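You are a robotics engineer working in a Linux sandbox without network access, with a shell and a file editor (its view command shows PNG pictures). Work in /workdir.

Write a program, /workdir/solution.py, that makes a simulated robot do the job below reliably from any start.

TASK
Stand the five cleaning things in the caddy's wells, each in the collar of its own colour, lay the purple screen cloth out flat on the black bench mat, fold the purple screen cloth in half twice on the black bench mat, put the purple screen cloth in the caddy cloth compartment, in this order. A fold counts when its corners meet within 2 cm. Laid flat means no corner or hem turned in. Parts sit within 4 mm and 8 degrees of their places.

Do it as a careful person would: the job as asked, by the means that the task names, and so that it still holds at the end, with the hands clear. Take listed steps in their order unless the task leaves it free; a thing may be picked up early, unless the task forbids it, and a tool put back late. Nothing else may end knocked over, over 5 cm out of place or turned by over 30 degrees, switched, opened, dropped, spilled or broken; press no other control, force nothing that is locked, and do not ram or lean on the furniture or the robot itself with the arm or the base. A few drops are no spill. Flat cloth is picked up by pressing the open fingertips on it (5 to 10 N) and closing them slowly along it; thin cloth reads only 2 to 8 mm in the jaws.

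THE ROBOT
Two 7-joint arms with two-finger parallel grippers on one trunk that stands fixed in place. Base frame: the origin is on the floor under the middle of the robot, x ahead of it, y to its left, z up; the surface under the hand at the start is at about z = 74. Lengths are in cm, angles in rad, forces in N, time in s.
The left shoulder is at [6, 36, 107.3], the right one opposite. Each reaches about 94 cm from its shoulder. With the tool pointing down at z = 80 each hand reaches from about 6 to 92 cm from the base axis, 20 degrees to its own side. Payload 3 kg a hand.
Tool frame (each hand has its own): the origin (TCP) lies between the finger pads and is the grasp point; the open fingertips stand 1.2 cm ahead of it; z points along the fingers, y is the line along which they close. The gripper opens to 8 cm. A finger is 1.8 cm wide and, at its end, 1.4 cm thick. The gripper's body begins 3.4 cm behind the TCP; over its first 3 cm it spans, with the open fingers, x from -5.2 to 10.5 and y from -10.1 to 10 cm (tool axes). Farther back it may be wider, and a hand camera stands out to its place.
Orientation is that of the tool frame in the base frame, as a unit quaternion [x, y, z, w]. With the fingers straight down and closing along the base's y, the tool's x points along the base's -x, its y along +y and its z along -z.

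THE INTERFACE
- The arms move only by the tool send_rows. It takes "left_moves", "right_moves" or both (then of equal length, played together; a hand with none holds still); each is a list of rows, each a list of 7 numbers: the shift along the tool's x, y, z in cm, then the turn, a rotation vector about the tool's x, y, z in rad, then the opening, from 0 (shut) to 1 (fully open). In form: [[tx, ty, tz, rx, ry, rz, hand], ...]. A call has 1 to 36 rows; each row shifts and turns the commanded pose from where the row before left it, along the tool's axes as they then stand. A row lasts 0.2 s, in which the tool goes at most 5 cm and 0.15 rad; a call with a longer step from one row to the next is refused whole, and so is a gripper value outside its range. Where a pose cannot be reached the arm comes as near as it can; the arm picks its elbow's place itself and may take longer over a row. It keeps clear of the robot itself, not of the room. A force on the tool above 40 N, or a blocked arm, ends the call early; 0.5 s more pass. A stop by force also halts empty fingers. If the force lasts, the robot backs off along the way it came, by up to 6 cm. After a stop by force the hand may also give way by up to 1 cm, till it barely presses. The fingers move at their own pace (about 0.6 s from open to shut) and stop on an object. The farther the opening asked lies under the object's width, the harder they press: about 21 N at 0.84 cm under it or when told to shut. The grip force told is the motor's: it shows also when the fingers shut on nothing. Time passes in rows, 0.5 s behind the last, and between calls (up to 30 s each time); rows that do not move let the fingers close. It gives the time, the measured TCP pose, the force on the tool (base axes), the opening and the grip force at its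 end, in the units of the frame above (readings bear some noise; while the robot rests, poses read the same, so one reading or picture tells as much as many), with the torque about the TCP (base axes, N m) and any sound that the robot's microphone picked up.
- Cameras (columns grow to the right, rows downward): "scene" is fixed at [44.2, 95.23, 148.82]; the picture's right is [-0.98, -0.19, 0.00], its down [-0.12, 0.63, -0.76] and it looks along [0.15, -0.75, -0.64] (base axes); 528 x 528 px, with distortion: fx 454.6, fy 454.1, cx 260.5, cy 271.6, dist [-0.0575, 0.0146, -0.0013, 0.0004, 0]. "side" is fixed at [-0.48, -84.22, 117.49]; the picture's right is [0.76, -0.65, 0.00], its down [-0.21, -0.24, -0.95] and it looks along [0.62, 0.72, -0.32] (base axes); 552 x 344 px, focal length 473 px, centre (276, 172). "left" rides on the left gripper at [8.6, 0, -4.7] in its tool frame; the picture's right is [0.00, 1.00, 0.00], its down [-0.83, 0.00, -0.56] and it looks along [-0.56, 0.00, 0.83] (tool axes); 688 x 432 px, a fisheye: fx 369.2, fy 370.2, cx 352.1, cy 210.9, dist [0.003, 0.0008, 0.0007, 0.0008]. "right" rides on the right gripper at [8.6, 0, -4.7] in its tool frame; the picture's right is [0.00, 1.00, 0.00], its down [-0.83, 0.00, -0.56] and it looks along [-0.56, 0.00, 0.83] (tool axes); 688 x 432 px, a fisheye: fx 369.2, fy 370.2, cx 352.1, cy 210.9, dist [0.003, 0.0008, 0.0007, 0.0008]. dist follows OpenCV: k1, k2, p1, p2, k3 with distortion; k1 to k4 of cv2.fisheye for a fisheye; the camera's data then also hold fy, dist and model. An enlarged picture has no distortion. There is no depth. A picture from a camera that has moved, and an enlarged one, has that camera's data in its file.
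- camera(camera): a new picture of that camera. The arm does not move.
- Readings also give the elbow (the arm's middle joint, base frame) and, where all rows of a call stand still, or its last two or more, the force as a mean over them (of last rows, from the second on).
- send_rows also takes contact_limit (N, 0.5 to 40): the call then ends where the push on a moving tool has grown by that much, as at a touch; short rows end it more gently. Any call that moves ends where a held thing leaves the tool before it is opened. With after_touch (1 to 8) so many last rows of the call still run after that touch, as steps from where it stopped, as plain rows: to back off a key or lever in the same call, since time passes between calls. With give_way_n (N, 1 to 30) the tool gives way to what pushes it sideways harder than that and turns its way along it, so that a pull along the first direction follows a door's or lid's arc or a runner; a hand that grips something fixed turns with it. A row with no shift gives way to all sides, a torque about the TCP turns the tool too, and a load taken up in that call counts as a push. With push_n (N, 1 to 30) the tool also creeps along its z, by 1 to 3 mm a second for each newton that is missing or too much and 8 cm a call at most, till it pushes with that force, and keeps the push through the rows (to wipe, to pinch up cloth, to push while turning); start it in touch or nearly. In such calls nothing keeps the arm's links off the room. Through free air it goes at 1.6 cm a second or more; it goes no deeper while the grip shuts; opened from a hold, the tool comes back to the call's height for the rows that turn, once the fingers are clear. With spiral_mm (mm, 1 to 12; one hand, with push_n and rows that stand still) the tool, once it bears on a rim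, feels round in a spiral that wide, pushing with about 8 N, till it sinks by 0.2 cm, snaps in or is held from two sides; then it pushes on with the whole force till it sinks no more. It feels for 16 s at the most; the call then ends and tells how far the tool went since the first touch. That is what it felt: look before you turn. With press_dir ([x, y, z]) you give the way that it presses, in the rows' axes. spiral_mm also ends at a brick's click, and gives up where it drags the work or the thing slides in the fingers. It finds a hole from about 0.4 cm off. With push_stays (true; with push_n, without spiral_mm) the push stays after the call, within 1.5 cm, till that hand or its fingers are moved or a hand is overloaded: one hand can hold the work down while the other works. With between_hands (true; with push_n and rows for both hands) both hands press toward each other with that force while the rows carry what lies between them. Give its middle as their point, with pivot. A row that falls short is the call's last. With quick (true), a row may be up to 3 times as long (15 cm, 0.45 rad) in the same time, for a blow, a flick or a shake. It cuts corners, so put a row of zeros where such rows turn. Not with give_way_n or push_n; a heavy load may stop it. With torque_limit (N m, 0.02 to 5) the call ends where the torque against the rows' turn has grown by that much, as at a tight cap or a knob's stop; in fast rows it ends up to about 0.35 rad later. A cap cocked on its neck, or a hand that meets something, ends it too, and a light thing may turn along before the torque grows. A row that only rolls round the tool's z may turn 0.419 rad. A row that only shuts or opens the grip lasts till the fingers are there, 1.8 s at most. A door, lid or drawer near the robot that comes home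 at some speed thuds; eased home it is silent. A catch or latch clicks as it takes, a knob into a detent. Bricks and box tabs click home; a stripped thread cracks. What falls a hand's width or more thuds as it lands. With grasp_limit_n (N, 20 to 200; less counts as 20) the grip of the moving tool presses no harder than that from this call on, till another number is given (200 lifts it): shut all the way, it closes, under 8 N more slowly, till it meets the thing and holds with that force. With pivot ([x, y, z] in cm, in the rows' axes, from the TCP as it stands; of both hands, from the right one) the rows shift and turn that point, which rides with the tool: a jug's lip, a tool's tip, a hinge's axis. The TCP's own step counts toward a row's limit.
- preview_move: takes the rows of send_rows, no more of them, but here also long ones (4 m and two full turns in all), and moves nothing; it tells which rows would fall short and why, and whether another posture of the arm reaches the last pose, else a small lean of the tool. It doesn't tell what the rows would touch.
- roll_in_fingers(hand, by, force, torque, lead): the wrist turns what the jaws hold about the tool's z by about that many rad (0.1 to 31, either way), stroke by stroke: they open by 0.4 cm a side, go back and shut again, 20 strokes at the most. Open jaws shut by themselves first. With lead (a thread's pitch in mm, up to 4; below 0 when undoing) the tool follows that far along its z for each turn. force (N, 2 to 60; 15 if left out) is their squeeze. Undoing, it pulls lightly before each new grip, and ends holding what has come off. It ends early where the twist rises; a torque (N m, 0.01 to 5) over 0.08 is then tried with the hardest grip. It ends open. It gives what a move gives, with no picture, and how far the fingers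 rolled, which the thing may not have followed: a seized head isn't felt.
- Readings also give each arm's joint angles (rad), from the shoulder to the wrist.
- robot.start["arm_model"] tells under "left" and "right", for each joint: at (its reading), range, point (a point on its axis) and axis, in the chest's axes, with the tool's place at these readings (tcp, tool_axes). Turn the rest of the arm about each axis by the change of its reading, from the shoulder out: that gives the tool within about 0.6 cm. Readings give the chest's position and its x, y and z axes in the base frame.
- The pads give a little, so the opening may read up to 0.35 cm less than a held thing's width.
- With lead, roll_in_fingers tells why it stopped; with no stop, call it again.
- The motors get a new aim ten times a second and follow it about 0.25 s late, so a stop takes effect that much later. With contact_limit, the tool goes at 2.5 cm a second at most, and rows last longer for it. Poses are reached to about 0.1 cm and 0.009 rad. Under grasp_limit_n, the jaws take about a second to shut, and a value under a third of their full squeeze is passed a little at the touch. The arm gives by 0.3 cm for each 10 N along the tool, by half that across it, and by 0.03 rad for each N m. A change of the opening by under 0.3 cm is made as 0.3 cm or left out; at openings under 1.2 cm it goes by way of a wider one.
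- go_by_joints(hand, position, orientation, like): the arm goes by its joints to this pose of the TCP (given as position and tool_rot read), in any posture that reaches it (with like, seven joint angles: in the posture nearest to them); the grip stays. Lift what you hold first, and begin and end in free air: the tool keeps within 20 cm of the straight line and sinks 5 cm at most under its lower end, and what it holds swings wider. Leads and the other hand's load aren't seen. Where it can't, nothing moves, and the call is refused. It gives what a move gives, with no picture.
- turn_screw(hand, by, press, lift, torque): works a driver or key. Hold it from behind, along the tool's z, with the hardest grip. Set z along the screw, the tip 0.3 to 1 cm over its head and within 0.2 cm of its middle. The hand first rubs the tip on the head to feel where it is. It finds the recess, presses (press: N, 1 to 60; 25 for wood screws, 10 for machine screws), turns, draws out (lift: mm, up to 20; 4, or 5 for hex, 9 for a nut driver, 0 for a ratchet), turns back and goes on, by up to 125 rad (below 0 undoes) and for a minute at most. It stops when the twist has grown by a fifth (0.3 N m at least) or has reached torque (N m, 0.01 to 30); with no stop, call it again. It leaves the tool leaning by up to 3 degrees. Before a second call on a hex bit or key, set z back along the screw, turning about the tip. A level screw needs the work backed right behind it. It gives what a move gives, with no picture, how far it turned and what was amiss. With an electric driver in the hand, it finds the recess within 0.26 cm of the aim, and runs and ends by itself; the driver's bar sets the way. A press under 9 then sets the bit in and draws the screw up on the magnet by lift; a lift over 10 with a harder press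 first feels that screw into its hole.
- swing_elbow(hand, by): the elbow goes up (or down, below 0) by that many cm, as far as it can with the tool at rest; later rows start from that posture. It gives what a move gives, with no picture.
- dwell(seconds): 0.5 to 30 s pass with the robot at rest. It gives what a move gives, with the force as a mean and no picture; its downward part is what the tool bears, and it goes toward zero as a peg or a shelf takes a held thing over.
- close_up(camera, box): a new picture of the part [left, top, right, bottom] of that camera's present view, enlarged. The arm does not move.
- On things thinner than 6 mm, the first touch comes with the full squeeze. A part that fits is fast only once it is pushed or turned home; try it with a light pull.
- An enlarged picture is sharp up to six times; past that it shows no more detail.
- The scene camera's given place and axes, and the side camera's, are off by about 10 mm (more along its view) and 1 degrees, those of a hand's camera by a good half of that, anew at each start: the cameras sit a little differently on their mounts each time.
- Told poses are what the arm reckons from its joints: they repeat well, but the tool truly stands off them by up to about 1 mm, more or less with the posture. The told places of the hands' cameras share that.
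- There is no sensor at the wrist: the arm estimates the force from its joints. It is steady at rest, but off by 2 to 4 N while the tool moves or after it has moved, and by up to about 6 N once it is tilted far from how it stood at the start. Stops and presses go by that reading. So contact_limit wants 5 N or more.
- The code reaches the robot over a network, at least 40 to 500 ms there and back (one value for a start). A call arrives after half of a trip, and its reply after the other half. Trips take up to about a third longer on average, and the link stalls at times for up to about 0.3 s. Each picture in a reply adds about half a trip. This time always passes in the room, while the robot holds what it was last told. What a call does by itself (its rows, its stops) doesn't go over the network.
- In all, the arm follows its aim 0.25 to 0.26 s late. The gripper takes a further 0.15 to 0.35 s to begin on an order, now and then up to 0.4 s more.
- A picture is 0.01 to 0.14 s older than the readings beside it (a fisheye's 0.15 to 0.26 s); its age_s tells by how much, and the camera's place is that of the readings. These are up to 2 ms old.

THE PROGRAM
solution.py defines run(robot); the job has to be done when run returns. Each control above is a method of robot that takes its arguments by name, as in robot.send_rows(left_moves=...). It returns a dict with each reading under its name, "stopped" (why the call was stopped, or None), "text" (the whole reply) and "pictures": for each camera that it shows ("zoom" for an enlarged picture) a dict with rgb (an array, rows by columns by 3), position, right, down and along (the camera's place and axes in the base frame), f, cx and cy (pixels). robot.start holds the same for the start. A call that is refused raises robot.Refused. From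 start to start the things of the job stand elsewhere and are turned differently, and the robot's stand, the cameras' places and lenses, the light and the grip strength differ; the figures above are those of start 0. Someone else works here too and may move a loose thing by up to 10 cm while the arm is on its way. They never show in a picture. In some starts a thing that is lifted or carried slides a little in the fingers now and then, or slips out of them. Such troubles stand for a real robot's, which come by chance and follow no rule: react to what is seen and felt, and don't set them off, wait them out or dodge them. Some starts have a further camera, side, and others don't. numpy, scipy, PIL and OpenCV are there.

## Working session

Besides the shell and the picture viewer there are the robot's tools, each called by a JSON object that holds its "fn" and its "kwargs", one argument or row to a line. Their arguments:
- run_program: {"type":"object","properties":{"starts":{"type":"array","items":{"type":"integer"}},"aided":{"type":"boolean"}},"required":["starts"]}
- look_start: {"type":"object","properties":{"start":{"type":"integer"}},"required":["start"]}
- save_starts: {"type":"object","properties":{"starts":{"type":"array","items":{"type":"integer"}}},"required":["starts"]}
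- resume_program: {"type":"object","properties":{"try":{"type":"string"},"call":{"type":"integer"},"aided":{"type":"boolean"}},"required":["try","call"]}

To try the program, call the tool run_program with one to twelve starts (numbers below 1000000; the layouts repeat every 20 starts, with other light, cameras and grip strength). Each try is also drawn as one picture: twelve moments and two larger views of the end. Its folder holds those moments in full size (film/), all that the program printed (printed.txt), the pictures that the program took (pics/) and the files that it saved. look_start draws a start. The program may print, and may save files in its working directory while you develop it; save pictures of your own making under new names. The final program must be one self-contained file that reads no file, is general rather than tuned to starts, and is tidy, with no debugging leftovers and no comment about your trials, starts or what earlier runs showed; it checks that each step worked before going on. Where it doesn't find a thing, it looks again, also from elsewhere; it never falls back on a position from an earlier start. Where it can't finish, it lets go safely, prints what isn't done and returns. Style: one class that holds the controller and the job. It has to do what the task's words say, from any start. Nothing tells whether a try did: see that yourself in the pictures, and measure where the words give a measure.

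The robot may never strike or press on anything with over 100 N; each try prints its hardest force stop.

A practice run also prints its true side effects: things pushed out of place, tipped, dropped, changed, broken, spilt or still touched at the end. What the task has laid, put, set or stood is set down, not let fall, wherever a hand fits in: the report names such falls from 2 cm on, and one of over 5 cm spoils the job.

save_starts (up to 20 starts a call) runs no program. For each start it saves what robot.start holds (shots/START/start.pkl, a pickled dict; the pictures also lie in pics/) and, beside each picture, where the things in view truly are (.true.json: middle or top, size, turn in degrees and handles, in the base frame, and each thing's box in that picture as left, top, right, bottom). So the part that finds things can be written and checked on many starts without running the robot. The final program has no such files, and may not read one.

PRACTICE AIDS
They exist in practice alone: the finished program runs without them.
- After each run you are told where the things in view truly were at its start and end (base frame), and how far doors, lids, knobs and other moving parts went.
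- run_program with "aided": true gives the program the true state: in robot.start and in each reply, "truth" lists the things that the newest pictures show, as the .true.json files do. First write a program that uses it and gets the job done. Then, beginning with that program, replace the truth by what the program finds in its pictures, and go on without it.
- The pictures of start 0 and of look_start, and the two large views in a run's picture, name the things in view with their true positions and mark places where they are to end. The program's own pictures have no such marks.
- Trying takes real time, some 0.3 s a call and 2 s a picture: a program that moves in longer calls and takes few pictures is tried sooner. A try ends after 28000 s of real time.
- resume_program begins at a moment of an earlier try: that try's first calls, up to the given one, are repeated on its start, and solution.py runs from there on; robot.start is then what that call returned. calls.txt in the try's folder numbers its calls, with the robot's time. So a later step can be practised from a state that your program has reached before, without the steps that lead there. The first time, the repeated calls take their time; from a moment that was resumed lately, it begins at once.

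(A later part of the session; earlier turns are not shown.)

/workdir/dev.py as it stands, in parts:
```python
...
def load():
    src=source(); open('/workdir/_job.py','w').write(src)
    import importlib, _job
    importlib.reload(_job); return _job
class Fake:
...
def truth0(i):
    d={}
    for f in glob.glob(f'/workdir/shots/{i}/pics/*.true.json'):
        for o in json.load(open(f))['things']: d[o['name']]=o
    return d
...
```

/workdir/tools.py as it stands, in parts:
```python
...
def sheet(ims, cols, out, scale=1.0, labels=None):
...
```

```bash
cd /workdir && cat src/30_camera.py src/40_things.py
```

```text
    # ------------------------------------------------------------------ cameras

    def view(self, camera, picture):
        axes = Rotation.from_matrix(np.array([picture["right"], picture["down"], picture["along"]]).T).as_matrix()
        return SimpleNamespace(
            camera=camera, rgb=np.asarray(picture["rgb"]), origin=np.array(picture["position"], float), axes=axes,
            focal=np.array([picture["f"], picture.get("fy", picture["f"])], float),
            centre=np.array([picture["cx"], picture["cy"]], float),
            model=picture.get("model"), dist=np.array(picture.get("dist", [0.0] * 5), float))

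    def look(self, camera):
        return self.view(camera, self.call("camera", camera=camera)["pictures"][camera])

    def camera_pose(self, view, mount=None):
        """Place and axes of a view's camera, with the error of its mount taken out."""
        mount = self.mount.get(view.camera, np.zeros(6)) if mount is None else mount
        return view.origin + view.axes @ mount[:3], view.axes @ Rotation.from_rotvec(mount[3:]).as_matrix()

    def project(self, view, points, mount=None):
        origin, axes = self.camera_pose(view, mount)
        local = (np.asarray(points, float) - origin) @ axes
        off_axis = np.maximum(np.hypot(local[..., 0], local[..., 1]), 1e-9)
        if view.model == "fisheye":
            angle = np.arctan2(off_axis, local[..., 2])
            radius = angle * np.polyval([*view.dist[3::-1], 1.0], angle ** 2)
        else:
            radius = np.minimum(off_axis / np.maximum(local[..., 2], 1e-3), 3.0)
            radius = radius * np.polyval([view.dist[1], view.dist[0], 1.0], radius ** 2)
        return local[..., :2] * (radius / off_axis)[..., None] * view.focal + view.centre

    def rays(self, view, pixels):
        flat = (np.asarray(pixels, float) - view.centre) / view.focal
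        radius = np.maximum(np.linalg.norm(flat, axis=-1), 1e-9)
        terms = view.dist[3::-1] if view.model == "fisheye" else view.dist[1::-1]
        true = radius
        for _ in range(5):
            true = radius / np.polyval([*terms, 1.0], true ** 2)
        angle = true if view.model == "fisheye" else np.arctan(true)
        local = np.concatenate([flat * (np.sin(angle) / radius)[..., None], np.cos(angle)[..., None]], -1)
        return local @ self.camera_pose(view)[1].T

    def on_level(self, view, pixels, height=BENCH):
        """Where the pixels' rays meet a level plane."""
        origin, rays = self.camera_pose(view)[0], self.rays(view, pixels)
        return origin + rays * ((height - origin[2]) / np.minimum(rays[..., 2:], -1e-3))

    @staticmethod
    def in_picture(view, pixels, margin=2):
        size = np.array(view.rgb.shape[1::-1])
        return np.all((pixels >= margin) & (pixels <= size - 1 - margin), axis=-1)

    @staticmethod
    def sample(image, pixels):
        pixels = np.asarray(pixels, float)
        return ndimage.map_coordinates(image, [pixels[..., 1], pixels[..., 0]], order=1, mode="nearest")

    def clear_of_fingers(self, view, pixels):
        """Pixels that lie in the picture and outside the part of it that the open fingers may fill."""
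        offset = (pixels - view.centre) / view.focal
        fingers = (offset[..., 1] > 0.2) & (np.abs(offset[..., 0]) > 0.27)
        return self.in_picture(view, pixels) & ~(fingers & (view.camera in HANDS))

    def from_above(self, view, image, low, high, cell, height=BENCH):
        """The image as a map of a level plane (rows along x, columns along y) and the part of it seen."""
        x, y = np.meshgrid(np.arange(low[0], high[0], cell), np.arange(low[1], high[1], cell), indexing="ij")
        pixels = self.project(view, np.stack([x, y, np.full_like(x, height)], -1)).astype(np.float32)
        return cv2.remap(image, pixels, None, cv2.INTER_LINEAR), self.clear_of_fingers(view, pixels)

    @staticmethod
    def grey(view):
        return view.rgb.astype(np.float32).mean(axis=2)

    # ------------------------------------------------------------------ the mat and the cameras' mounts

    def find_mat(self, views):
        """Middle and turn of the dark rectangle with a light border; also how well it matches."""
        low, high, cell = np.array([15.0, -70.0]), np.array([115.0, 70.0]), 0.5
        total = count = 0.0
        for view in views:
            level, seen = self.from_above(view, np.log(self.grey(view) + 10), low, high, cell)
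            total, count = total + level * seen, count + seen
        seen = (count > 0).astype(np.float32)
        level = (total / np.maximum(count, 1)).astype(np.float32)
        best = (-np.inf, None)
        span = np.arange(-76, 77) * cell
        for turn in range(-12, 13, 3):
            along = self.heading(turn)
            local = [np.add.outer(span * along[0], span * along[1]), np.add.outer(-span * along[1], span * along[0])]
            score = 0.0
            for axis, sign in EDGES:
                beyond = sign * local[axis] - MAT[axis] / 2
                beside = np.abs(local[1 - axis]) < MAT[1 - axis] / 2
                means, shares = [], []
                for middle in (1.2, -1.2):
                    band = ((np.abs(beyond - middle) < 1.1) & beside).astype(np.float32)
                    share, light = (cv2.filter2D(m, -1, band / band.sum(), borderType=cv2.BORDER_CONSTANT)
                                    for m in (seen, level))
                    means.append(light / np.maximum(share, 1e-3))
                    shares.append(np.clip(3 * share, 0, 1))
                score = score + np.minimum(*shares) * (np.tanh(1.5 * (means[0] - means[1])) - 0.25)
            cell_index = np.unravel_index(score.argmax(), score.shape)
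            if score[cell_index] > best[0]:
                best = (score[cell_index], np.array([*(low + np.array(cell_index) * cell), turn]))
        return best[1], best[0]

    def mat_edges(self, view, reach):
        """Pixels on the mat's outline, found within reach (cm) of where it is expected, and their edges."""
        grey = cv2.GaussianBlur(self.grey(view), (0, 0), 0.8)
        found, edges = [], []
        for edge, (axis, sign) in enumerate(EDGES):
            local = np.zeros((2, 50, 41))
            local[axis] = sign * (MAT[axis] / 2 + np.linspace(-reach, reach, 41))
            local[1 - axis] = np.linspace(-1, 1, 50)[:, None] * (MAT[1 - axis] / 2 - 2)
            pixels = self.project(view, np.dstack([self.on_mat(*local), np.full((50, 41), BENCH)]))
            for line, profile in zip(pixels, self.sample(grey, pixels)):
                dark, light = profile[:5].mean(), profile[-5:].mean()
                rising = np.flatnonzero(np.diff((profile > (dark + light) / 2).astype(int)))
                if len(rising) == 1 and light > 1.5 * dark and self.clear_of_fingers(view, line).all():
                    k = rising[0]
                    share = ((dark + light) / 2 - profile[k]) / (profile[k + 1] - profile[k])
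                    found.append(line[k] + share * (line[k + 1] - line[k]))
                    edges.append(edge)
        return np.reshape(found, (-1, 2)), np.array(edges, int)

    def fit_mounts(self, views):
        """Fit the mat's place and both cameras' mounts to the mat's outline in all views."""
        prior = np.array([0.5, 0.5, 0.5, 0.012, 0.012, 0.012] * 2)

        def misfit(values):
            self.mat = values[:3]
            self.mount = {"left": values[4:10], "right": values[10:16]}
            along = self.heading(self.mat[2])
            normals = np.array([-along, along, [along[1], -along[0]], [-along[1], along[0]]])
            parts = [values[4:] / prior * 0.3]
            for view, (pixels, edges) in zip(views, outlines):
                points = self.on_level(view, pixels)
                beyond = np.sum((points[:, :2] - self.mat[:2]) * normals[edges], 1) - MAT[edges // 2] / 2 - values[3]
                parts.append(beyond * 300 / np.linalg.norm(points - view.origin, axis=1))
            return np.concatenate(parts)

        values = np.concatenate([self.mat, [0.0], self.mount["left"], self.mount["right"]])
        for reach in (2.5, 1.2, 0.8):
            outlines = [self.mat_edges(view, reach) for view in views]
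            values = least_squares(misfit, values, loss="soft_l1", x_scale=np.r_[1, 1, 1, 1, prior]).x
        errors = misfit(values)[12:]
        return float(np.median(np.abs(errors))) if len(errors) > 100 else np.inf

    def survey(self):
        """Find the mat, then calibrate both hand cameras on its outline from several poses."""
        for x, y, z, pitch in ((52, 20, 108, -15), (46, 22, 118, -8), (58, 26, 116, -15)):
            self.move(rest=1, **{h: [([x, SIDE[h] * y, z], (0, pitch), 1.0)] for h in HANDS})
            views = [self.look(h) for h in HANDS]
            self.mat, match = self.find_mat(views)
            if match > 1.0 and self.fit_mounts(views) < 0.6:
                break
        else:
            raise Unfinished("the bench mat was not found")
        for x, y, z, yaw, pitch in ((-14, 22, 95, 45, -20), (-12, 20, 93, -50, -25), (-14, 23, 92, 0, -45),
                                    (-8, 22, 97, -10, 10)):
            self.move(rest=1, **{h: [([*self.on_mat(x, SIDE[h] * y), z], (SIDE[h] * yaw, pitch))]
                                 for h in HANDS})
            views += [self.look(h) for h in HANDS]
        if self.fit_mounts(views) > 0.6:
            raise Unfinished("the hand cameras could not be calibrated")
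        grid = self.at_height(self.on_mat(*np.meshgrid(np.linspace(-20, 20, 30), np.linspace(-26, 26, 30))), BENCH)
        for view in views[:2]:
            pixels = self.project(view, grid)
            columns, rows = pixels[self.clear_of_fingers(view, pixels)].astype(int).T
            neutral = np.median(view.rgb[rows, columns], axis=0)
            self.balance[view.camera] = neutral.mean() / neutral
        return views

    # ------------------------------------------------------------------ seeing the five things

    def balanced(self, view):
        return (view.rgb * (self.balance.get(view.camera, np.ones(3)) / 255)).astype(np.float32)

    def coloured(self, view, colour):
        """Mask of the pixels that have this colour."""
        hue, strength, light = cv2.split(cv2.cvtColor(cv2.GaussianBlur(self.balanced(view), (0, 0), 0.9),
                                                      cv2.COLOR_RGB2HSV))
        mask = (np.abs(self.wrap(hue - colour.hue)) < colour.spread) & (strength > colour.pale)
        return (mask & (strength * light > 0.04)).astype(np.uint8)

    def tint(self, view, colour):
        """How much of this colour each pixel holds; zero for any grey."""
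        weights = np.cos(np.radians(colour.hue - np.array([0, 120, 240])))
        return cv2.GaussianBlur(self.balanced(view) @ weights.astype(np.float32), (0, 0), 0.8)

    def outline(self, view, thing, foot, axis, beyond=0.0):
        """Points on the outline of a thing's coloured part as the camera sees it, moved outward by beyond."""
        levels, radii = np.array(thing.shape).T
        eye = self.camera_pose(view)[0] - foot
        eye_level = eye @ axis
        near = self.unit(eye - eye_level * axis)
        distance = max(eye @ near, 1e-3)
        side = np.linspace(0.4, thing.painted - 0.4 - thing.label[1] + thing.label[0], 14)
        side = side + (side > thing.label[0]) * (thing.label[1] - thing.label[0])
        slope = (np.interp(side + 0.05, levels, radii) - np.interp(side - 0.05, levels, radii)) / 0.1
        graze = np.arccos(np.clip((np.interp(side, levels, radii) + slope * (eye_level - side)) / distance, -0.9, 0.9))
        arc = np.linspace(-0.9, 0.9, 15) * graze[0]
        height = np.concatenate([side, side, np.full(15, thing.heel), np.full(9, thing.painted)])
        angle = np.concatenate([graze, -graze, arc if eye_level > 0 else np.pi + arc, np.linspace(-0.9, 0.9, 9)])
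        outward = np.outer(np.cos(angle), near) + np.outer(np.sin(angle), np.cross(axis, near))
        points = foot + np.outer(height, axis) + np.interp(height, levels, radii)[:, None] * outward
        tangent = np.vstack([np.tile(axis, (28, 1)), np.cross(axis, outward[28:])])
        normal = self.unit(np.cross(tangent, points - foot - eye))
        away = np.vstack([outward[:28], 0.3 * outward[28:43] - axis, np.tile(axis, (9, 1))])
        return points + beyond * normal * np.sign(np.sum(normal * away, 1))[:, None]

    def trace(self, view, tint, thing, foot, axis, reach):
        """Where the colour ends near each outline point: pixels, normals (per cm) and whether found."""
        middle = self.project(view, self.outline(view, thing, foot, axis))
        normal = (self.project(view, self.outline(view, thing, foot, axis, 0.1)) - middle) / 0.1
        scale = np.maximum(np.linalg.norm(normal, axis=1), 1.0)
        reach = np.maximum(reach, 3.0 / scale)
        offsets = np.outer(reach, np.linspace(-1, 1, 25))
        lines = middle[:, None] + offsets[..., None] * normal[:, None]
        profile = self.sample(tint, lines)
        inner, outer = profile[:, :4].mean(1), profile[:, -4:].mean(1)
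        share = np.clip((profile - outer[:, None]) / np.maximum(inner - outer, 1e-3)[:, None], 0, 1)
        edge = (2 * (share[:, 1:] + share[:, :-1]).mean(1) / 2 - 1) * reach
        found = (inner - outer > 0.06) & (outer < 0.45 * inner) & self.in_picture(view, lines).all(1)
        return middle + edge[:, None] * normal, normal / scale[:, None] ** 2, found

    def fit_pose(self, views, thing, pose_of, values, stiffness, reaches=(0.5, 0.3, 0.2)):
        """Fit the values of pose_of(values) -> (foot, axis) to the colour's edges; also the share that agrees."""
        tints = [self.tint(view, thing) for view in views]
        start = values = np.array(values, float)

        def misfit(trial):
            parts = [np.sum((self.project(view, self.outline(view, thing, *pose_of(trial))) - pixels) * normal, 1)[found]
                     for view, (pixels, normal, found) in zip(views, traces)]
            return np.concatenate([(trial - start) * stiffness, *parts])

        for reach in reaches:
            traces = [self.trace(view, tint, thing, *pose_of(values), reach) for view, tint in zip(views, tints)]
            values = least_squares(misfit, values, loss="cauchy", f_scale=reach / 5, max_nfev=25).x
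        return values, np.sum(np.abs(misfit(values)[len(start):]) < 0.1) / (52 * len(views))

    def resting(self, thing, values, floor):
        """Foot and axis of a thing that stands at (x, y) or lies with its foot at (x, y) toward a heading."""
        if len(values) == 2:
            return self.at_height(values, floor), UP
        rise = (max(radius for _, radius in thing.shape) - thing.shape[0][1]) / 5.5
        return self.at_height(values[:2], floor + thing.shape[0][1]), self.unit([*self.heading(values[2]), rise])

    def floor_at(self, point):
        return WELL_FLOOR if self.in_caddy(point) else BENCH

    def in_caddy(self, points, margin=0.0):
        if self.caddy is None:
            return False
        local = self.placed([0, 0, -self.caddy[2]], *(np.asarray(points)[..., :2] - self.caddy[:2]).T)
        return np.all(np.abs(local) < CADDY / 2 + margin, axis=-1)

    def on_bench(self, point):
        x, y = self.placed([0, 0, -self.mat[2]], *(point[:2] - self.mat[:2]))
        return abs(x) < 33 and -57 < y < 68

    def find_thing(self, view, name):
        """The best match of a thing in a view, standing or lying, or None."""
        thing = THINGS[name]
        mask = self.coloured(view, thing)
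        soft = cv2.GaussianBlur(mask.astype(np.float32), (0, 0), 1.0)
        count, labels, stats, middles = cv2.connectedComponentsWithStats(cv2.dilate(mask, np.ones((5, 5), np.uint8)))
        shifts = np.stack(np.meshgrid(*[np.arange(-2.4, 2.5, 0.3)] * 2), -1).reshape(-1, 2)
        best = None
        for k in 1 + np.argsort(-stats[1:, cv2.CC_STAT_AREA])[:6]:
            upright, lying = (self.on_level(view, middles[k], BENCH + h)[:2] for h in (thing.painted / 2, 1.5))
            size = stats[k, cv2.CC_STAT_AREA] * (np.linalg.norm(self.at_height(lying, BENCH) - view.origin) / view.focal[0]) ** 2
            if not self.on_bench(lying) or not 1.5 < size < 110:
                continue
            guesses = [upright] + [np.array([*(lying - self.heading(a) * thing.painted / 2), a]) for a in range(0, 360, 12)]
            floor, ranked = self.floor_at(lying), []
            for guess in guesses:
                moved = self.at_height(shifts, 0.0)[:, None]
                inner, outer = (self.sample(soft, self.project(view, moved + self.outline(
                    view, thing, *self.resting(thing, guess, floor), beyond))).mean(1) for beyond in (-0.35, 0.35))
                guess[:2] += shifts[np.argmax(inner - outer)]
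                ranked.append((np.max(inner - outer), guess))
            for contrast, guess in [ranked[0]] + sorted(ranked[1:], key=lambda item: -item[0])[:2]:
                if contrast < 0.3:
                    continue
                values, agree = self.fit_pose([view], thing, lambda v: self.resting(thing, v, floor), guess,
                                              np.array([0.02, 0.02, 0.002])[:len(guess)])
                score = (agree + contrast) / 2 + (0.1 if len(guess) == 2 else 0.0)
                if score > 0.5 and (best is None or score > best.score):
                    foot, axis = self.resting(thing, values, floor)
                    best = SimpleNamespace(foot=foot, axis=axis, standing=len(guess) == 2, score=score)
        return best

    # ------------------------------------------------------------------ seeing the caddy

    def well(self, thing, caddy=None):
        return self.placed(self.caddy if caddy is None else caddy, WELL_ROW, thing.well)

    def find_caddy(self, view):
        """Place the caddy by its five coloured collars; returns whether they were seen."""
        cell, low, high = 0.15, self.on_mat(-12, 18), self.on_mat(26, 68)
        maps = []
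        for thing in THINGS.values():
            mask, seen = self.from_above(view, self.coloured(view, thing).astype(np.float32), low, high, cell, COLLAR_TOP)
            span = np.hypot(*np.meshgrid(*[np.arange(-20, 21) * cell] * 2)) - thing.collar
            ring, outside = np.abs(span) < 0.14, np.abs(span - 0.45) < 0.14
            maps.append(cv2.filter2D(mask * seen, -1, (ring / ring.sum() - outside / outside.sum()).astype(np.float32)))
        best = (0.0, None)
        for turn in np.arange(-30.0, 30.1, 1.5):
            offsets = [self.placed([0, 0, turn], 0.0, thing.well) / cell for thing in THINGS.values()]
            score = sum(ndimage.shift(m, -np.round(offset), order=0) for m, offset in zip(maps, offsets))
            index = np.unravel_index(score.argmax(), score.shape)
            if score[index] > best[0]:
                best = (score[index], np.array([*(low + np.array(index) * cell - WELL_ROW * self.heading(turn)), turn]))
        if best[0] < 0.9:
            return False
        self.caddy = best[1]
        return self.fit_caddy(view)

    def fit_caddy(self, view):
        """Refine the caddy's place on what shows of its collars; returns whether enough of them did."""
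        caddy, things = self.caddy, list(THINGS.values())
        tints = [self.tint(view, thing) * cv2.dilate(self.coloured(view, thing), np.ones((7, 7), np.uint8))
                 for thing in things]
        spokes, offsets = self.heading(np.arange(0, 360, 10)).T, np.linspace(-0.42, 0.42, 15)

        def misfit(trial):
            return np.concatenate([np.linalg.norm(points - self.well(thing, trial), axis=1) - thing.collar
                                   for thing, points in zip(things, ridges)] + [1e-3 * (trial - caddy)])

        for _ in range(3):
            ridges = []
            for thing, tint in zip(things, tints):
                lines = self.well(thing, caddy) + spokes[:, None] * (thing.collar + offsets)[:, None]
                pixels = self.project(view, self.at_height(lines, COLLAR_TOP))
                profile = self.sample(tint, pixels)
                peak = profile.max(1)
                good = (peak > 0.08) & (profile[:, [0, -1]].max(1) < 0.4 * peak) & self.in_picture(view, pixels).all(1)
                weight = np.maximum(profile - 0.5 * peak[:, None], 0)[good]
                ridges.append(np.einsum("ij,ijk->ik", weight / weight.sum(1, keepdims=True), lines[good]))
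            caddy = least_squares(misfit, caddy, loss="cauchy", f_scale=0.06).x
        if np.sum(np.abs(misfit(caddy)) < 0.1) < 35:
            return False
        self.caddy, self.ridges = caddy, ridges
        return True
```

```bash
cd /workdir && cat harness.py dev.py tools.py; ls runs; ls exp*.py
```

```text
# ---- dev harness
import pickle, time, sys
class Dev(Job):
    def __init__(s, robot):
        s.logf = open('log.txt', 'w'); s.k = 0; s.calls = 0
        super().__init__(robot)
    def log(s, *a):
        a = [np.round(x, 2).tolist() if isinstance(x, np.ndarray) else round(float(x), 2) if isinstance(x, (float, np.floating)) else x for x in a]
        print(f"[{s.calls} t{s.state['time']:.0f}]", *a, file=s.logf, flush=True)
    def call(s, name, **kw):
        s.calls += 1
        r = super().call(name, **kw)
        if r.get('stopped'): s.log('STOP', r['stopped'][:130])
        odd = [l[:160] for l in r['text'].split('\n') if 'short' in l]
        if odd and name != 'preview_move': s.log('NOTE', odd)
        return r
    def look(s, camera, name=None):
        return s.keep(super().look(camera), camera, name)
    def zoom(s, camera, box, name):
        return s.keep(s.view(camera, s.call('close_up', camera=camera, box=box)['pictures']['zoom']), camera, name)
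    def keep(s, v, camera, name):
        d = dict(vars(v)); d['state'] = {k: x for k, x in s.state.items() if k not in ('pictures', 'text', 'arm_model')}
        d['mount'] = {h: m.copy() for h, m in s.mount.items()}; d['mat'] = s.mat; d['balance'] = s.balance; d['caddy'] = s.caddy
        rgb = d.pop('rgb'); d['png'] = cv2.imencode('.png', rgb)[1]
        d['call'] = s.calls
        pickle.dump(d, open((name or f'v{s.calls:03d}_{camera}') + '.pkl', 'wb'))
        return v
    def truth(s, key):
        for t in s.state.get('truth', []):
            if key in t['name']: return t
    def cl(s, tag=''):
        t = s.truth('purple')
        if t: s.log('   cloth', tag, t['own_corners'], t.get('lies_open'), t.get('top_z')); return np.array(t['own_corners'])
    def st(s, tag=''):
        s.log(tag, *[x for h in HANDS for x in (h[0], s.position(h), s.width(h), s.force(h))])
import sys, glob, pickle, json, time, numpy as np
def source(): return ''.join(open(f).read() for f in sorted(glob.glob('/workdir/src/*.py')))
def load():
    src=source(); open('/workdir/_job.py','w').write(src)
    import importlib, _job
    importlib.reload(_job); return _job
class Fake:
    def __init__(s,i): s.start=pickle.load(open(f'/workdir/shots/{i}/start.pkl','rb'))
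def truth0(i):
    d={}
    for f in glob.glob(f'/workdir/shots/{i}/pics/*.true.json'):
        for o in json.load(open(f))['things']: d[o['name']]=o
    return d
def build(exp):
    open('/workdir/solution.py','w').write(source().split('\ndef run(robot)')[0]+open('/workdir/harness.py').read()+'\n'+open(exp).read())
from types import SimpleNamespace
import cv2, os
from PIL import Image
def loadview(path):
    d=pickle.load(open(path,'rb'))
    if d.get('png') is not None: d['rgb']=cv2.imdecode(d['png'],cv2.IMREAD_COLOR)
    return SimpleNamespace(**d)
def runs(n=None):
    al=sorted(glob.glob('/workdir/runs/*'))
    n=n or int(os.path.basename(al[-1])[:3])
    return sorted([d for d in al if int(os.path.basename(d)[:3])==n],key=lambda d:int(d.split('start')[-1].split('_')[0]))
def showv(paths,cols=3,scale=0.7,out='/workdir/v/a.png'):
    from tools import sheet
    paths=[p for p in paths if os.path.exists(p)]
    sheet([loadview(p).rgb for p in paths],cols,out,scale,[p.split('start')[-1].replace('.pkl','') for p in paths])

def setup(J,d,first='c0'):
    """Job with calibration and white balance from a run's saved views"""
    i=int(d.split('start')[-1].split('_')[0]); j=J.Job(Fake(i%20)); fs=sorted(glob.glob(d+'/*.pkl'),key=os.path.getmtime)
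    w=loadview(fs[-1]); j.mount=w.mount; j.mat=w.mat
    if hasattr(w,'balance'): j.balance=w.balance; j.caddy=w.caddy; return j
    for h in J.HANDS:
        view=[v for v in map(loadview,fs[:2]) if v.camera==h][0]
        grid = j.at_height(j.on_mat(*np.meshgrid(np.linspace(-20, 20, 30), np.linspace(-26, 26, 30))), 74)
        pixels = j.project(view, grid); c,r = pixels[j.clear_of_fingers(view, pixels)].astype(int).T
        n = np.median(view.rgb[r,c], axis=0); j.balance[h]=n.mean()/n
    return j
def overlay(j,v,thing,foot,axis,half=50,k=4):
    u=j.project(v,j.outline(v,thing,foot,axis)); c=u.mean(0); half=max(half,0.65*np.ptp(u,axis=0).max()); k=360/(2*half)
    M=np.array([[k,0,(half-c[0])*k],[0,k,(half-c[1])*k]])
    im=cv2.warpAffine(v.rgb,M,(360,360),flags=cv2.INTER_CUBIC)
    p,n,f=j.trace(v,j.tint(v,thing),thing,foot,axis,0.3)
    for a,b,ok in zip(u,p,f):
        cv2.circle(im,tuple(((M@np.r_[a,1])*16).astype(int)),20,(255,255,255),-1,cv2.LINE_AA,4)
        if ok: cv2.circle(im,tuple(((M@np.r_[b,1])*16).astype(int)),20,(255,0,255),-1,cv2.LINE_AA,4)
    return im
if __name__=='__main__': build(sys.argv[1])
import numpy as np, cv2, pickle, json, glob
from PIL import Image
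def sheet(ims, cols, out, scale=1.0, labels=None):
    ims=[cv2.resize(np.asarray(i),None,fx=scale,fy=scale,interpolation=cv2.INTER_AREA if scale<1 else cv2.INTER_CUBIC) for i in ims]
    h=max(i.shape[0] for i in ims); w=max(i.shape[1] for i in ims)
    rows=(len(ims)+cols-1)//cols
    S=np.zeros((rows*h,cols*w,3),np.uint8)
    for k,i in enumerate(ims):
        if i.ndim==2: i=np.dstack([i]*3)
        i=np.ascontiguousarray(i[...,:3])
        if labels: cv2.putText(i,str(labels[k]),(4,18),0,0.6,(255,255,0),2)
        S[k//cols*h:k//cols*h+i.shape[0],k%cols*w:k%cols*w+i.shape[1]]=i
    Image.fromarray(S).save(out)
def st(i): return pickle.load(open(f'/workdir/shots/{i}/start.pkl','rb'))
def lastrun(k=-1): return sorted(glob.glob('/workdir/runs/*'))[k]
def show(names, cols=2, scale=1.0, run=None, out='/workdir/v/a.png'):
    d=run or lastrun()
    ims=[pickle.load(open(f'{d}/{n}.pkl','rb'))['rgb'] for n in names]
    ims=[cv2.resize(i,None,fx=432/i.shape[0],fy=432/i.shape[0],interpolation=cv2.INTER_AREA) if i.shape[0]>432 else i for i in ims]
    sheet(ims,cols,out,scale,names)
def showruns(n, names, cols=3, scale=0.7, out='/workdir/v/a.png'):
    ims=[];lab=[]
    for d in sorted(glob.glob('/workdir/runs/*'))[-n:]:
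        for k in names:
            try: ims.append(pickle.load(open(f'{d}/{k}.pkl','rb'))['rgb']); lab.append(d.split('/')[-1]+' '+k)
            except FileNotFoundError: pass
    sheet(ims,cols,out,scale,lab)
002_start0
003_start4
004_start4
005_start1
005_start10
005_start13
005_start3
005_start4
005_start6
006_start0
006_start3
006_start7
006_start9
007_start0
008_start0
008_start17
008_start5
008_start8
exp1.py
```

View /workdir/start0/pics/000_scene.png

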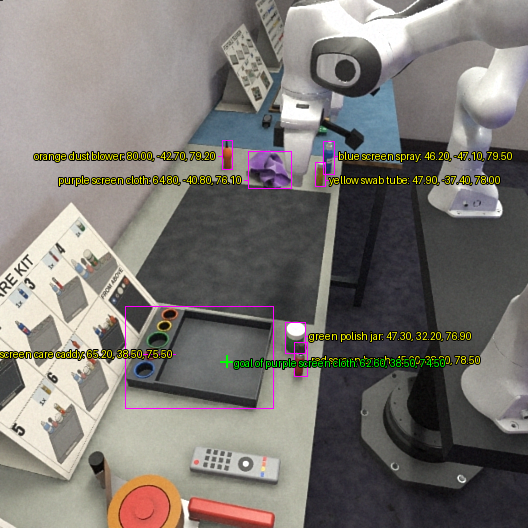

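```bash
cd /workdir && cat exp1.py; cat shots/0/pics/000_scene.true.json | python3 -c "
import json,sys
d=json.load(sys.stdin)
for t in d['things']: print({k:v for k,v in t.items() if k!='box'})
print({k:v for k,v in d.items() if k!='things'})"; ls runs/008_start0
```

```text
def run(robot):
    j = Dev(robot)
    j.survey(); j.log(j.mat)
    for name in THINGS:
        c = np.array([t for t in robot.start['truth'] if name == t['name']][0]['centre'])
        h = 'left' if c[1] > 0 else 'right'
        for k, yaw in enumerate((45, -45)):
            pitch = 0 if j.reaches(h, [c[0], c[1], 88], (yaw, 0)) else 15
            p = j.at_height(c, 88)
            if not j.reaches(h, p, (yaw, pitch)): continue
            j.travel(h, p, (yaw, pitch)); j.look(h, name[:3] + str(k))
{'name': 'blue screen spray', 'centre': [46.2, -47.1, 79.5], 'size': [3.2, 3.2, 11.0], 'yaw': -112.0, 'tilt': 0, 'foot_top_z': [74.0, 85.0]}
{'name': 'red screen brush', 'centre': [45.6, 38.8, 78.5], 'size': [2.1, 2.1, 9.0], 'yaw': -114.0, 'tilt': 0, 'foot_top_z': [74.0, 83.0]}
{'name': 'green polish jar', 'centre': [47.3, 32.2, 76.9], 'size': [3.8, 3.8, 5.8], 'yaw': 23.0, 'tilt': 0, 'foot_top_z': [74.0, 79.8]}
{'name': 'yellow swab tube', 'centre': [47.9, -37.4, 78.0], 'size': [2.3, 2.3, 8.0], 'yaw': 66.0, 'tilt': 0, 'foot_top_z': [74.0, 82.0]}
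{'name': 'orange dust blower', 'centre': [80.0, -42.7, 79.2], 'size': [3.4, 3.4, 10.4], 'yaw': -68.0, 'tilt': 0, 'foot_top_z': [74.0, 84.4]}
{'name': 'purple screen cloth', 'centre': [64.8, -40.8, 76.1], 'corners': [[56.8, -34.7, 76.5], [63.1, -48.9, 77.4], [69.6, -48.5, 74.9], [64.9, -31.8, 76.3]], 'top_z': 81.5, 'own_corners': [[56.8, -34.7, 76.5], [64.1, -39.6, 74.1], [70.8, -41.8, 74.1], [63.9, -32.5, 74.1]], 'lies_open': 0.19}
{'name': 'black bench mat', 'top': [66.5, -4.0, 74.0], 'size': [58.0, 45.5], 'yaw': -90.0}
{'name': 'caddy cloth compartment', 'top': [62.6, 38.5, 74.5], 'size': [19.0, 19.4], 'yaw': 90.0}
{'name': 'screen care caddy', 'centre': [65.2, 38.5, 75.5], 'size': [20.0, 25.6, 3.0], 'yaw': -90.0, 'tilt': 0, 'foot_top_z': [74.0, 77.0]}
{'time_s': 0.0}
blu0.pkl
blu1.pkl
calls.txt
film
film.png
gre0.pkl
gre1.pkl
log.txt
ora0.pkl
ora1.pkl
pics
printed.txt
red0.pkl
red1.pkl
solution.py
v002_left.pkl
v003_right.pkl
v005_left.pkl
v006_right.pkl
v008_left.pkl
v009_right.pkl
v011_left.pkl
v012_right.pkl
v014_left.pkl
v015_right.pkl
yel0.pkl
yel1.pkl
```

```bash
cd /workdir && cat > t1.py <<'E'
from dev import *
for i in range(20):
    t=truth0(i); m=np.array(t['black bench mat']['top'][:2])
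    s=f"{i:2d} mat {m} "
    for k in ('green polish jar','red screen brush','yellow swab tube','blue screen spray','orange dust blower','purple screen cloth'):
        if k in t: s+=f"{k[0]} {np.round(np.array(t[k]['centre'][:2])-m,0).astype(int).tolist()} "
        else: s+=f"{k[0]} ? "
    st=Fake(i).start
    print(s, list(st['pictures']), np.round(st['chest position'],1))
E
python3 t1.py; cat runs/008_start0/printed.txt | head -30
```

```text
 0 mat [66.5 -4. ] g [-19, 36] r [-21, 43] y [-19, -33] b [-20, -43] o [14, -39] p [-2, -37]  ['scene', 'right', 'left', 'side'] [  0.   -0.  107.3]
 1 mat [71.5 -4. ] g [-17, 57] r [-19, 42] y [-21, -39] b [-19, -33] o [6, -49] p [-6, -46]  ['scene', 'right', 'left', 'side'] [  0.    0.  107.3]
 2 mat [66.4  1. ] g [-15, 56] r [-19, 37] y [-14, -45] b [-16, -39] o [20, -33] p [-6, -37]  ['scene', 'right', 'left', 'side'] [ -0.   -0.  107.3]
 3 mat [71.4 11. ] g [-18, 34] r [-17, 45] y [-16, -41] b [-19, -33] o [9, -40] p [0, -44]  ['scene', 'right', 'left', 'side'] [  0.   -0.  107.3]
 4 mat [66.4  1. ] g [-19, 36] r [-17, 45] y [-22, -49] b [-19, -39] o [25, -36] p [0, -44]  ['scene', 'right', 'left', 'side'] [  0.    0.  107.3]
 5 mat [61.5 -9. ] g [-20, 33] r [-21, 42] y [-13, -36] b [-19, -41] o [18, -43] p [-3, -40]  ['scene', 'right', 'left', 'side'] [  0.    0.  107.3]
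 6 mat [61.5 -4. ] g [-23, 32] r [-20, 47] y [-21, -44] b [-20, -32] o [28, -37] p [-2, -46]  ['scene', 'right', 'left', 'side'] [  0.    0.  107.3]
 7 mat [66.4  1. ] g [-21, 49] r [-19, 44] y [7, -48] b [-17, -36] o [19, -36] p [-6, -46]  ['scene', 'right', 'left', 'side'] [ -0.    0.  107.3]
 8 mat [61.5 -4. ] g [-13, 57] r [-17, 41] y [-21, -41] b [-16, -36] o [10, -37] p [-1, -37]  ['scene', 'right', 'left', 'side'] [ -0.    0.  107.3]
 9 mat [56.4 -9. ] g [-20, 51] r [-20, 36] y [-19, -46] b [-20, -36] o [14, -35] p [-2, -37]  ['scene', 'right', 'left', 'side'] [  0.    0.  107.3]
10 mat [71.4 11. ] g [-22, 36] r [-19, 46] y [-13, -49] b [-15, -35] o [9, -37] p [-3, -45]  ['scene', 'right', 'left', 'side'] [  0.   -0.  107.3]
11 mat [66.4  1. ] g [-19, 49] r [-20, 34] y [-16, -33] b [-15, -40] o [18, -36] p [-5, -41]  ['scene', 'right', 'left', 'side'] [ -0.    0.  107.3]
12 mat [71.4  6. ] g [-19, 36] r [-19, 44] y [-18, -46] b [-21, -38] o [12, -34] p [-6, -38]  ['scene', 'right', 'left', 'side'] [  0.    0.  107.3]
13 mat [66.5 -9. ] g [-21, 49] r [-20, 34] y [-19, -43] b [-14, -49] o [22, -34] p [2, -43]  ['scene', 'right', 'left', 'side'] [ -0.   -0.  107.3]
14 mat [66.4  1. ] g [-19, 34] r [-22, 44] y [-15, -48] b [-22, -38] o [27, -44] p [-3, -42]  ['scene', 'right', 'left', 'side'] [ -0.    0.  107.3]
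15 mat [66.4  1. ] g [-19, 36] r [-21, 44] y [-18, -37] b [9, -37] o [23, -36] p [-5, -41]  ['scene', 'right', 'left', 'side'] [  0.   -0.  107.3]
16 mat [66.4  1. ] g [-19, 56] r [-19, 41] y [-16, -33] b [-17, -45] o [17, -43] p [-5, -45]  ['scene', 'right', 'left', 'side'] [ -0.   -0.  107.3]
17 mat [61.5 -4. ] g [-22, 35] r [-20, 41] y [-20, -43] b [-20, -35] o [20, -36] p [-5, -41]  ['scene', 'right', 'left', 'side'] [ -0.    0.  107.3]
18 mat [66.4  1. ] g [-20, 51] r [-18, 37] y [-20, -40] b [-19, -48] o [17, -39] p [-2, -42]  ['scene', 'right', 'left', 'side'] [  0.    0.  107.3]
19 mat [71.4  6. ] g [-19, 34] r [-19, 45] y [-16, -38] b [-21, -42] o [8, -35] p [-1, -44]  ['scene', 'right', 'left', 'side'] [ -0.    0.  107.3]
```

```bash
cd /workdir && cat > t1.py <<'E'
from dev import *
from tools import *
ims=[];lab=[]
for i in (1,6,8,14):
    s=Fake(i).start
    ims.append(s['pictures']['scene']['rgb']); lab.append(i)
sheet(ims,2,'v/a.png',1.0,lab)
E
python3 t1.py
```

```text
(no output)
```

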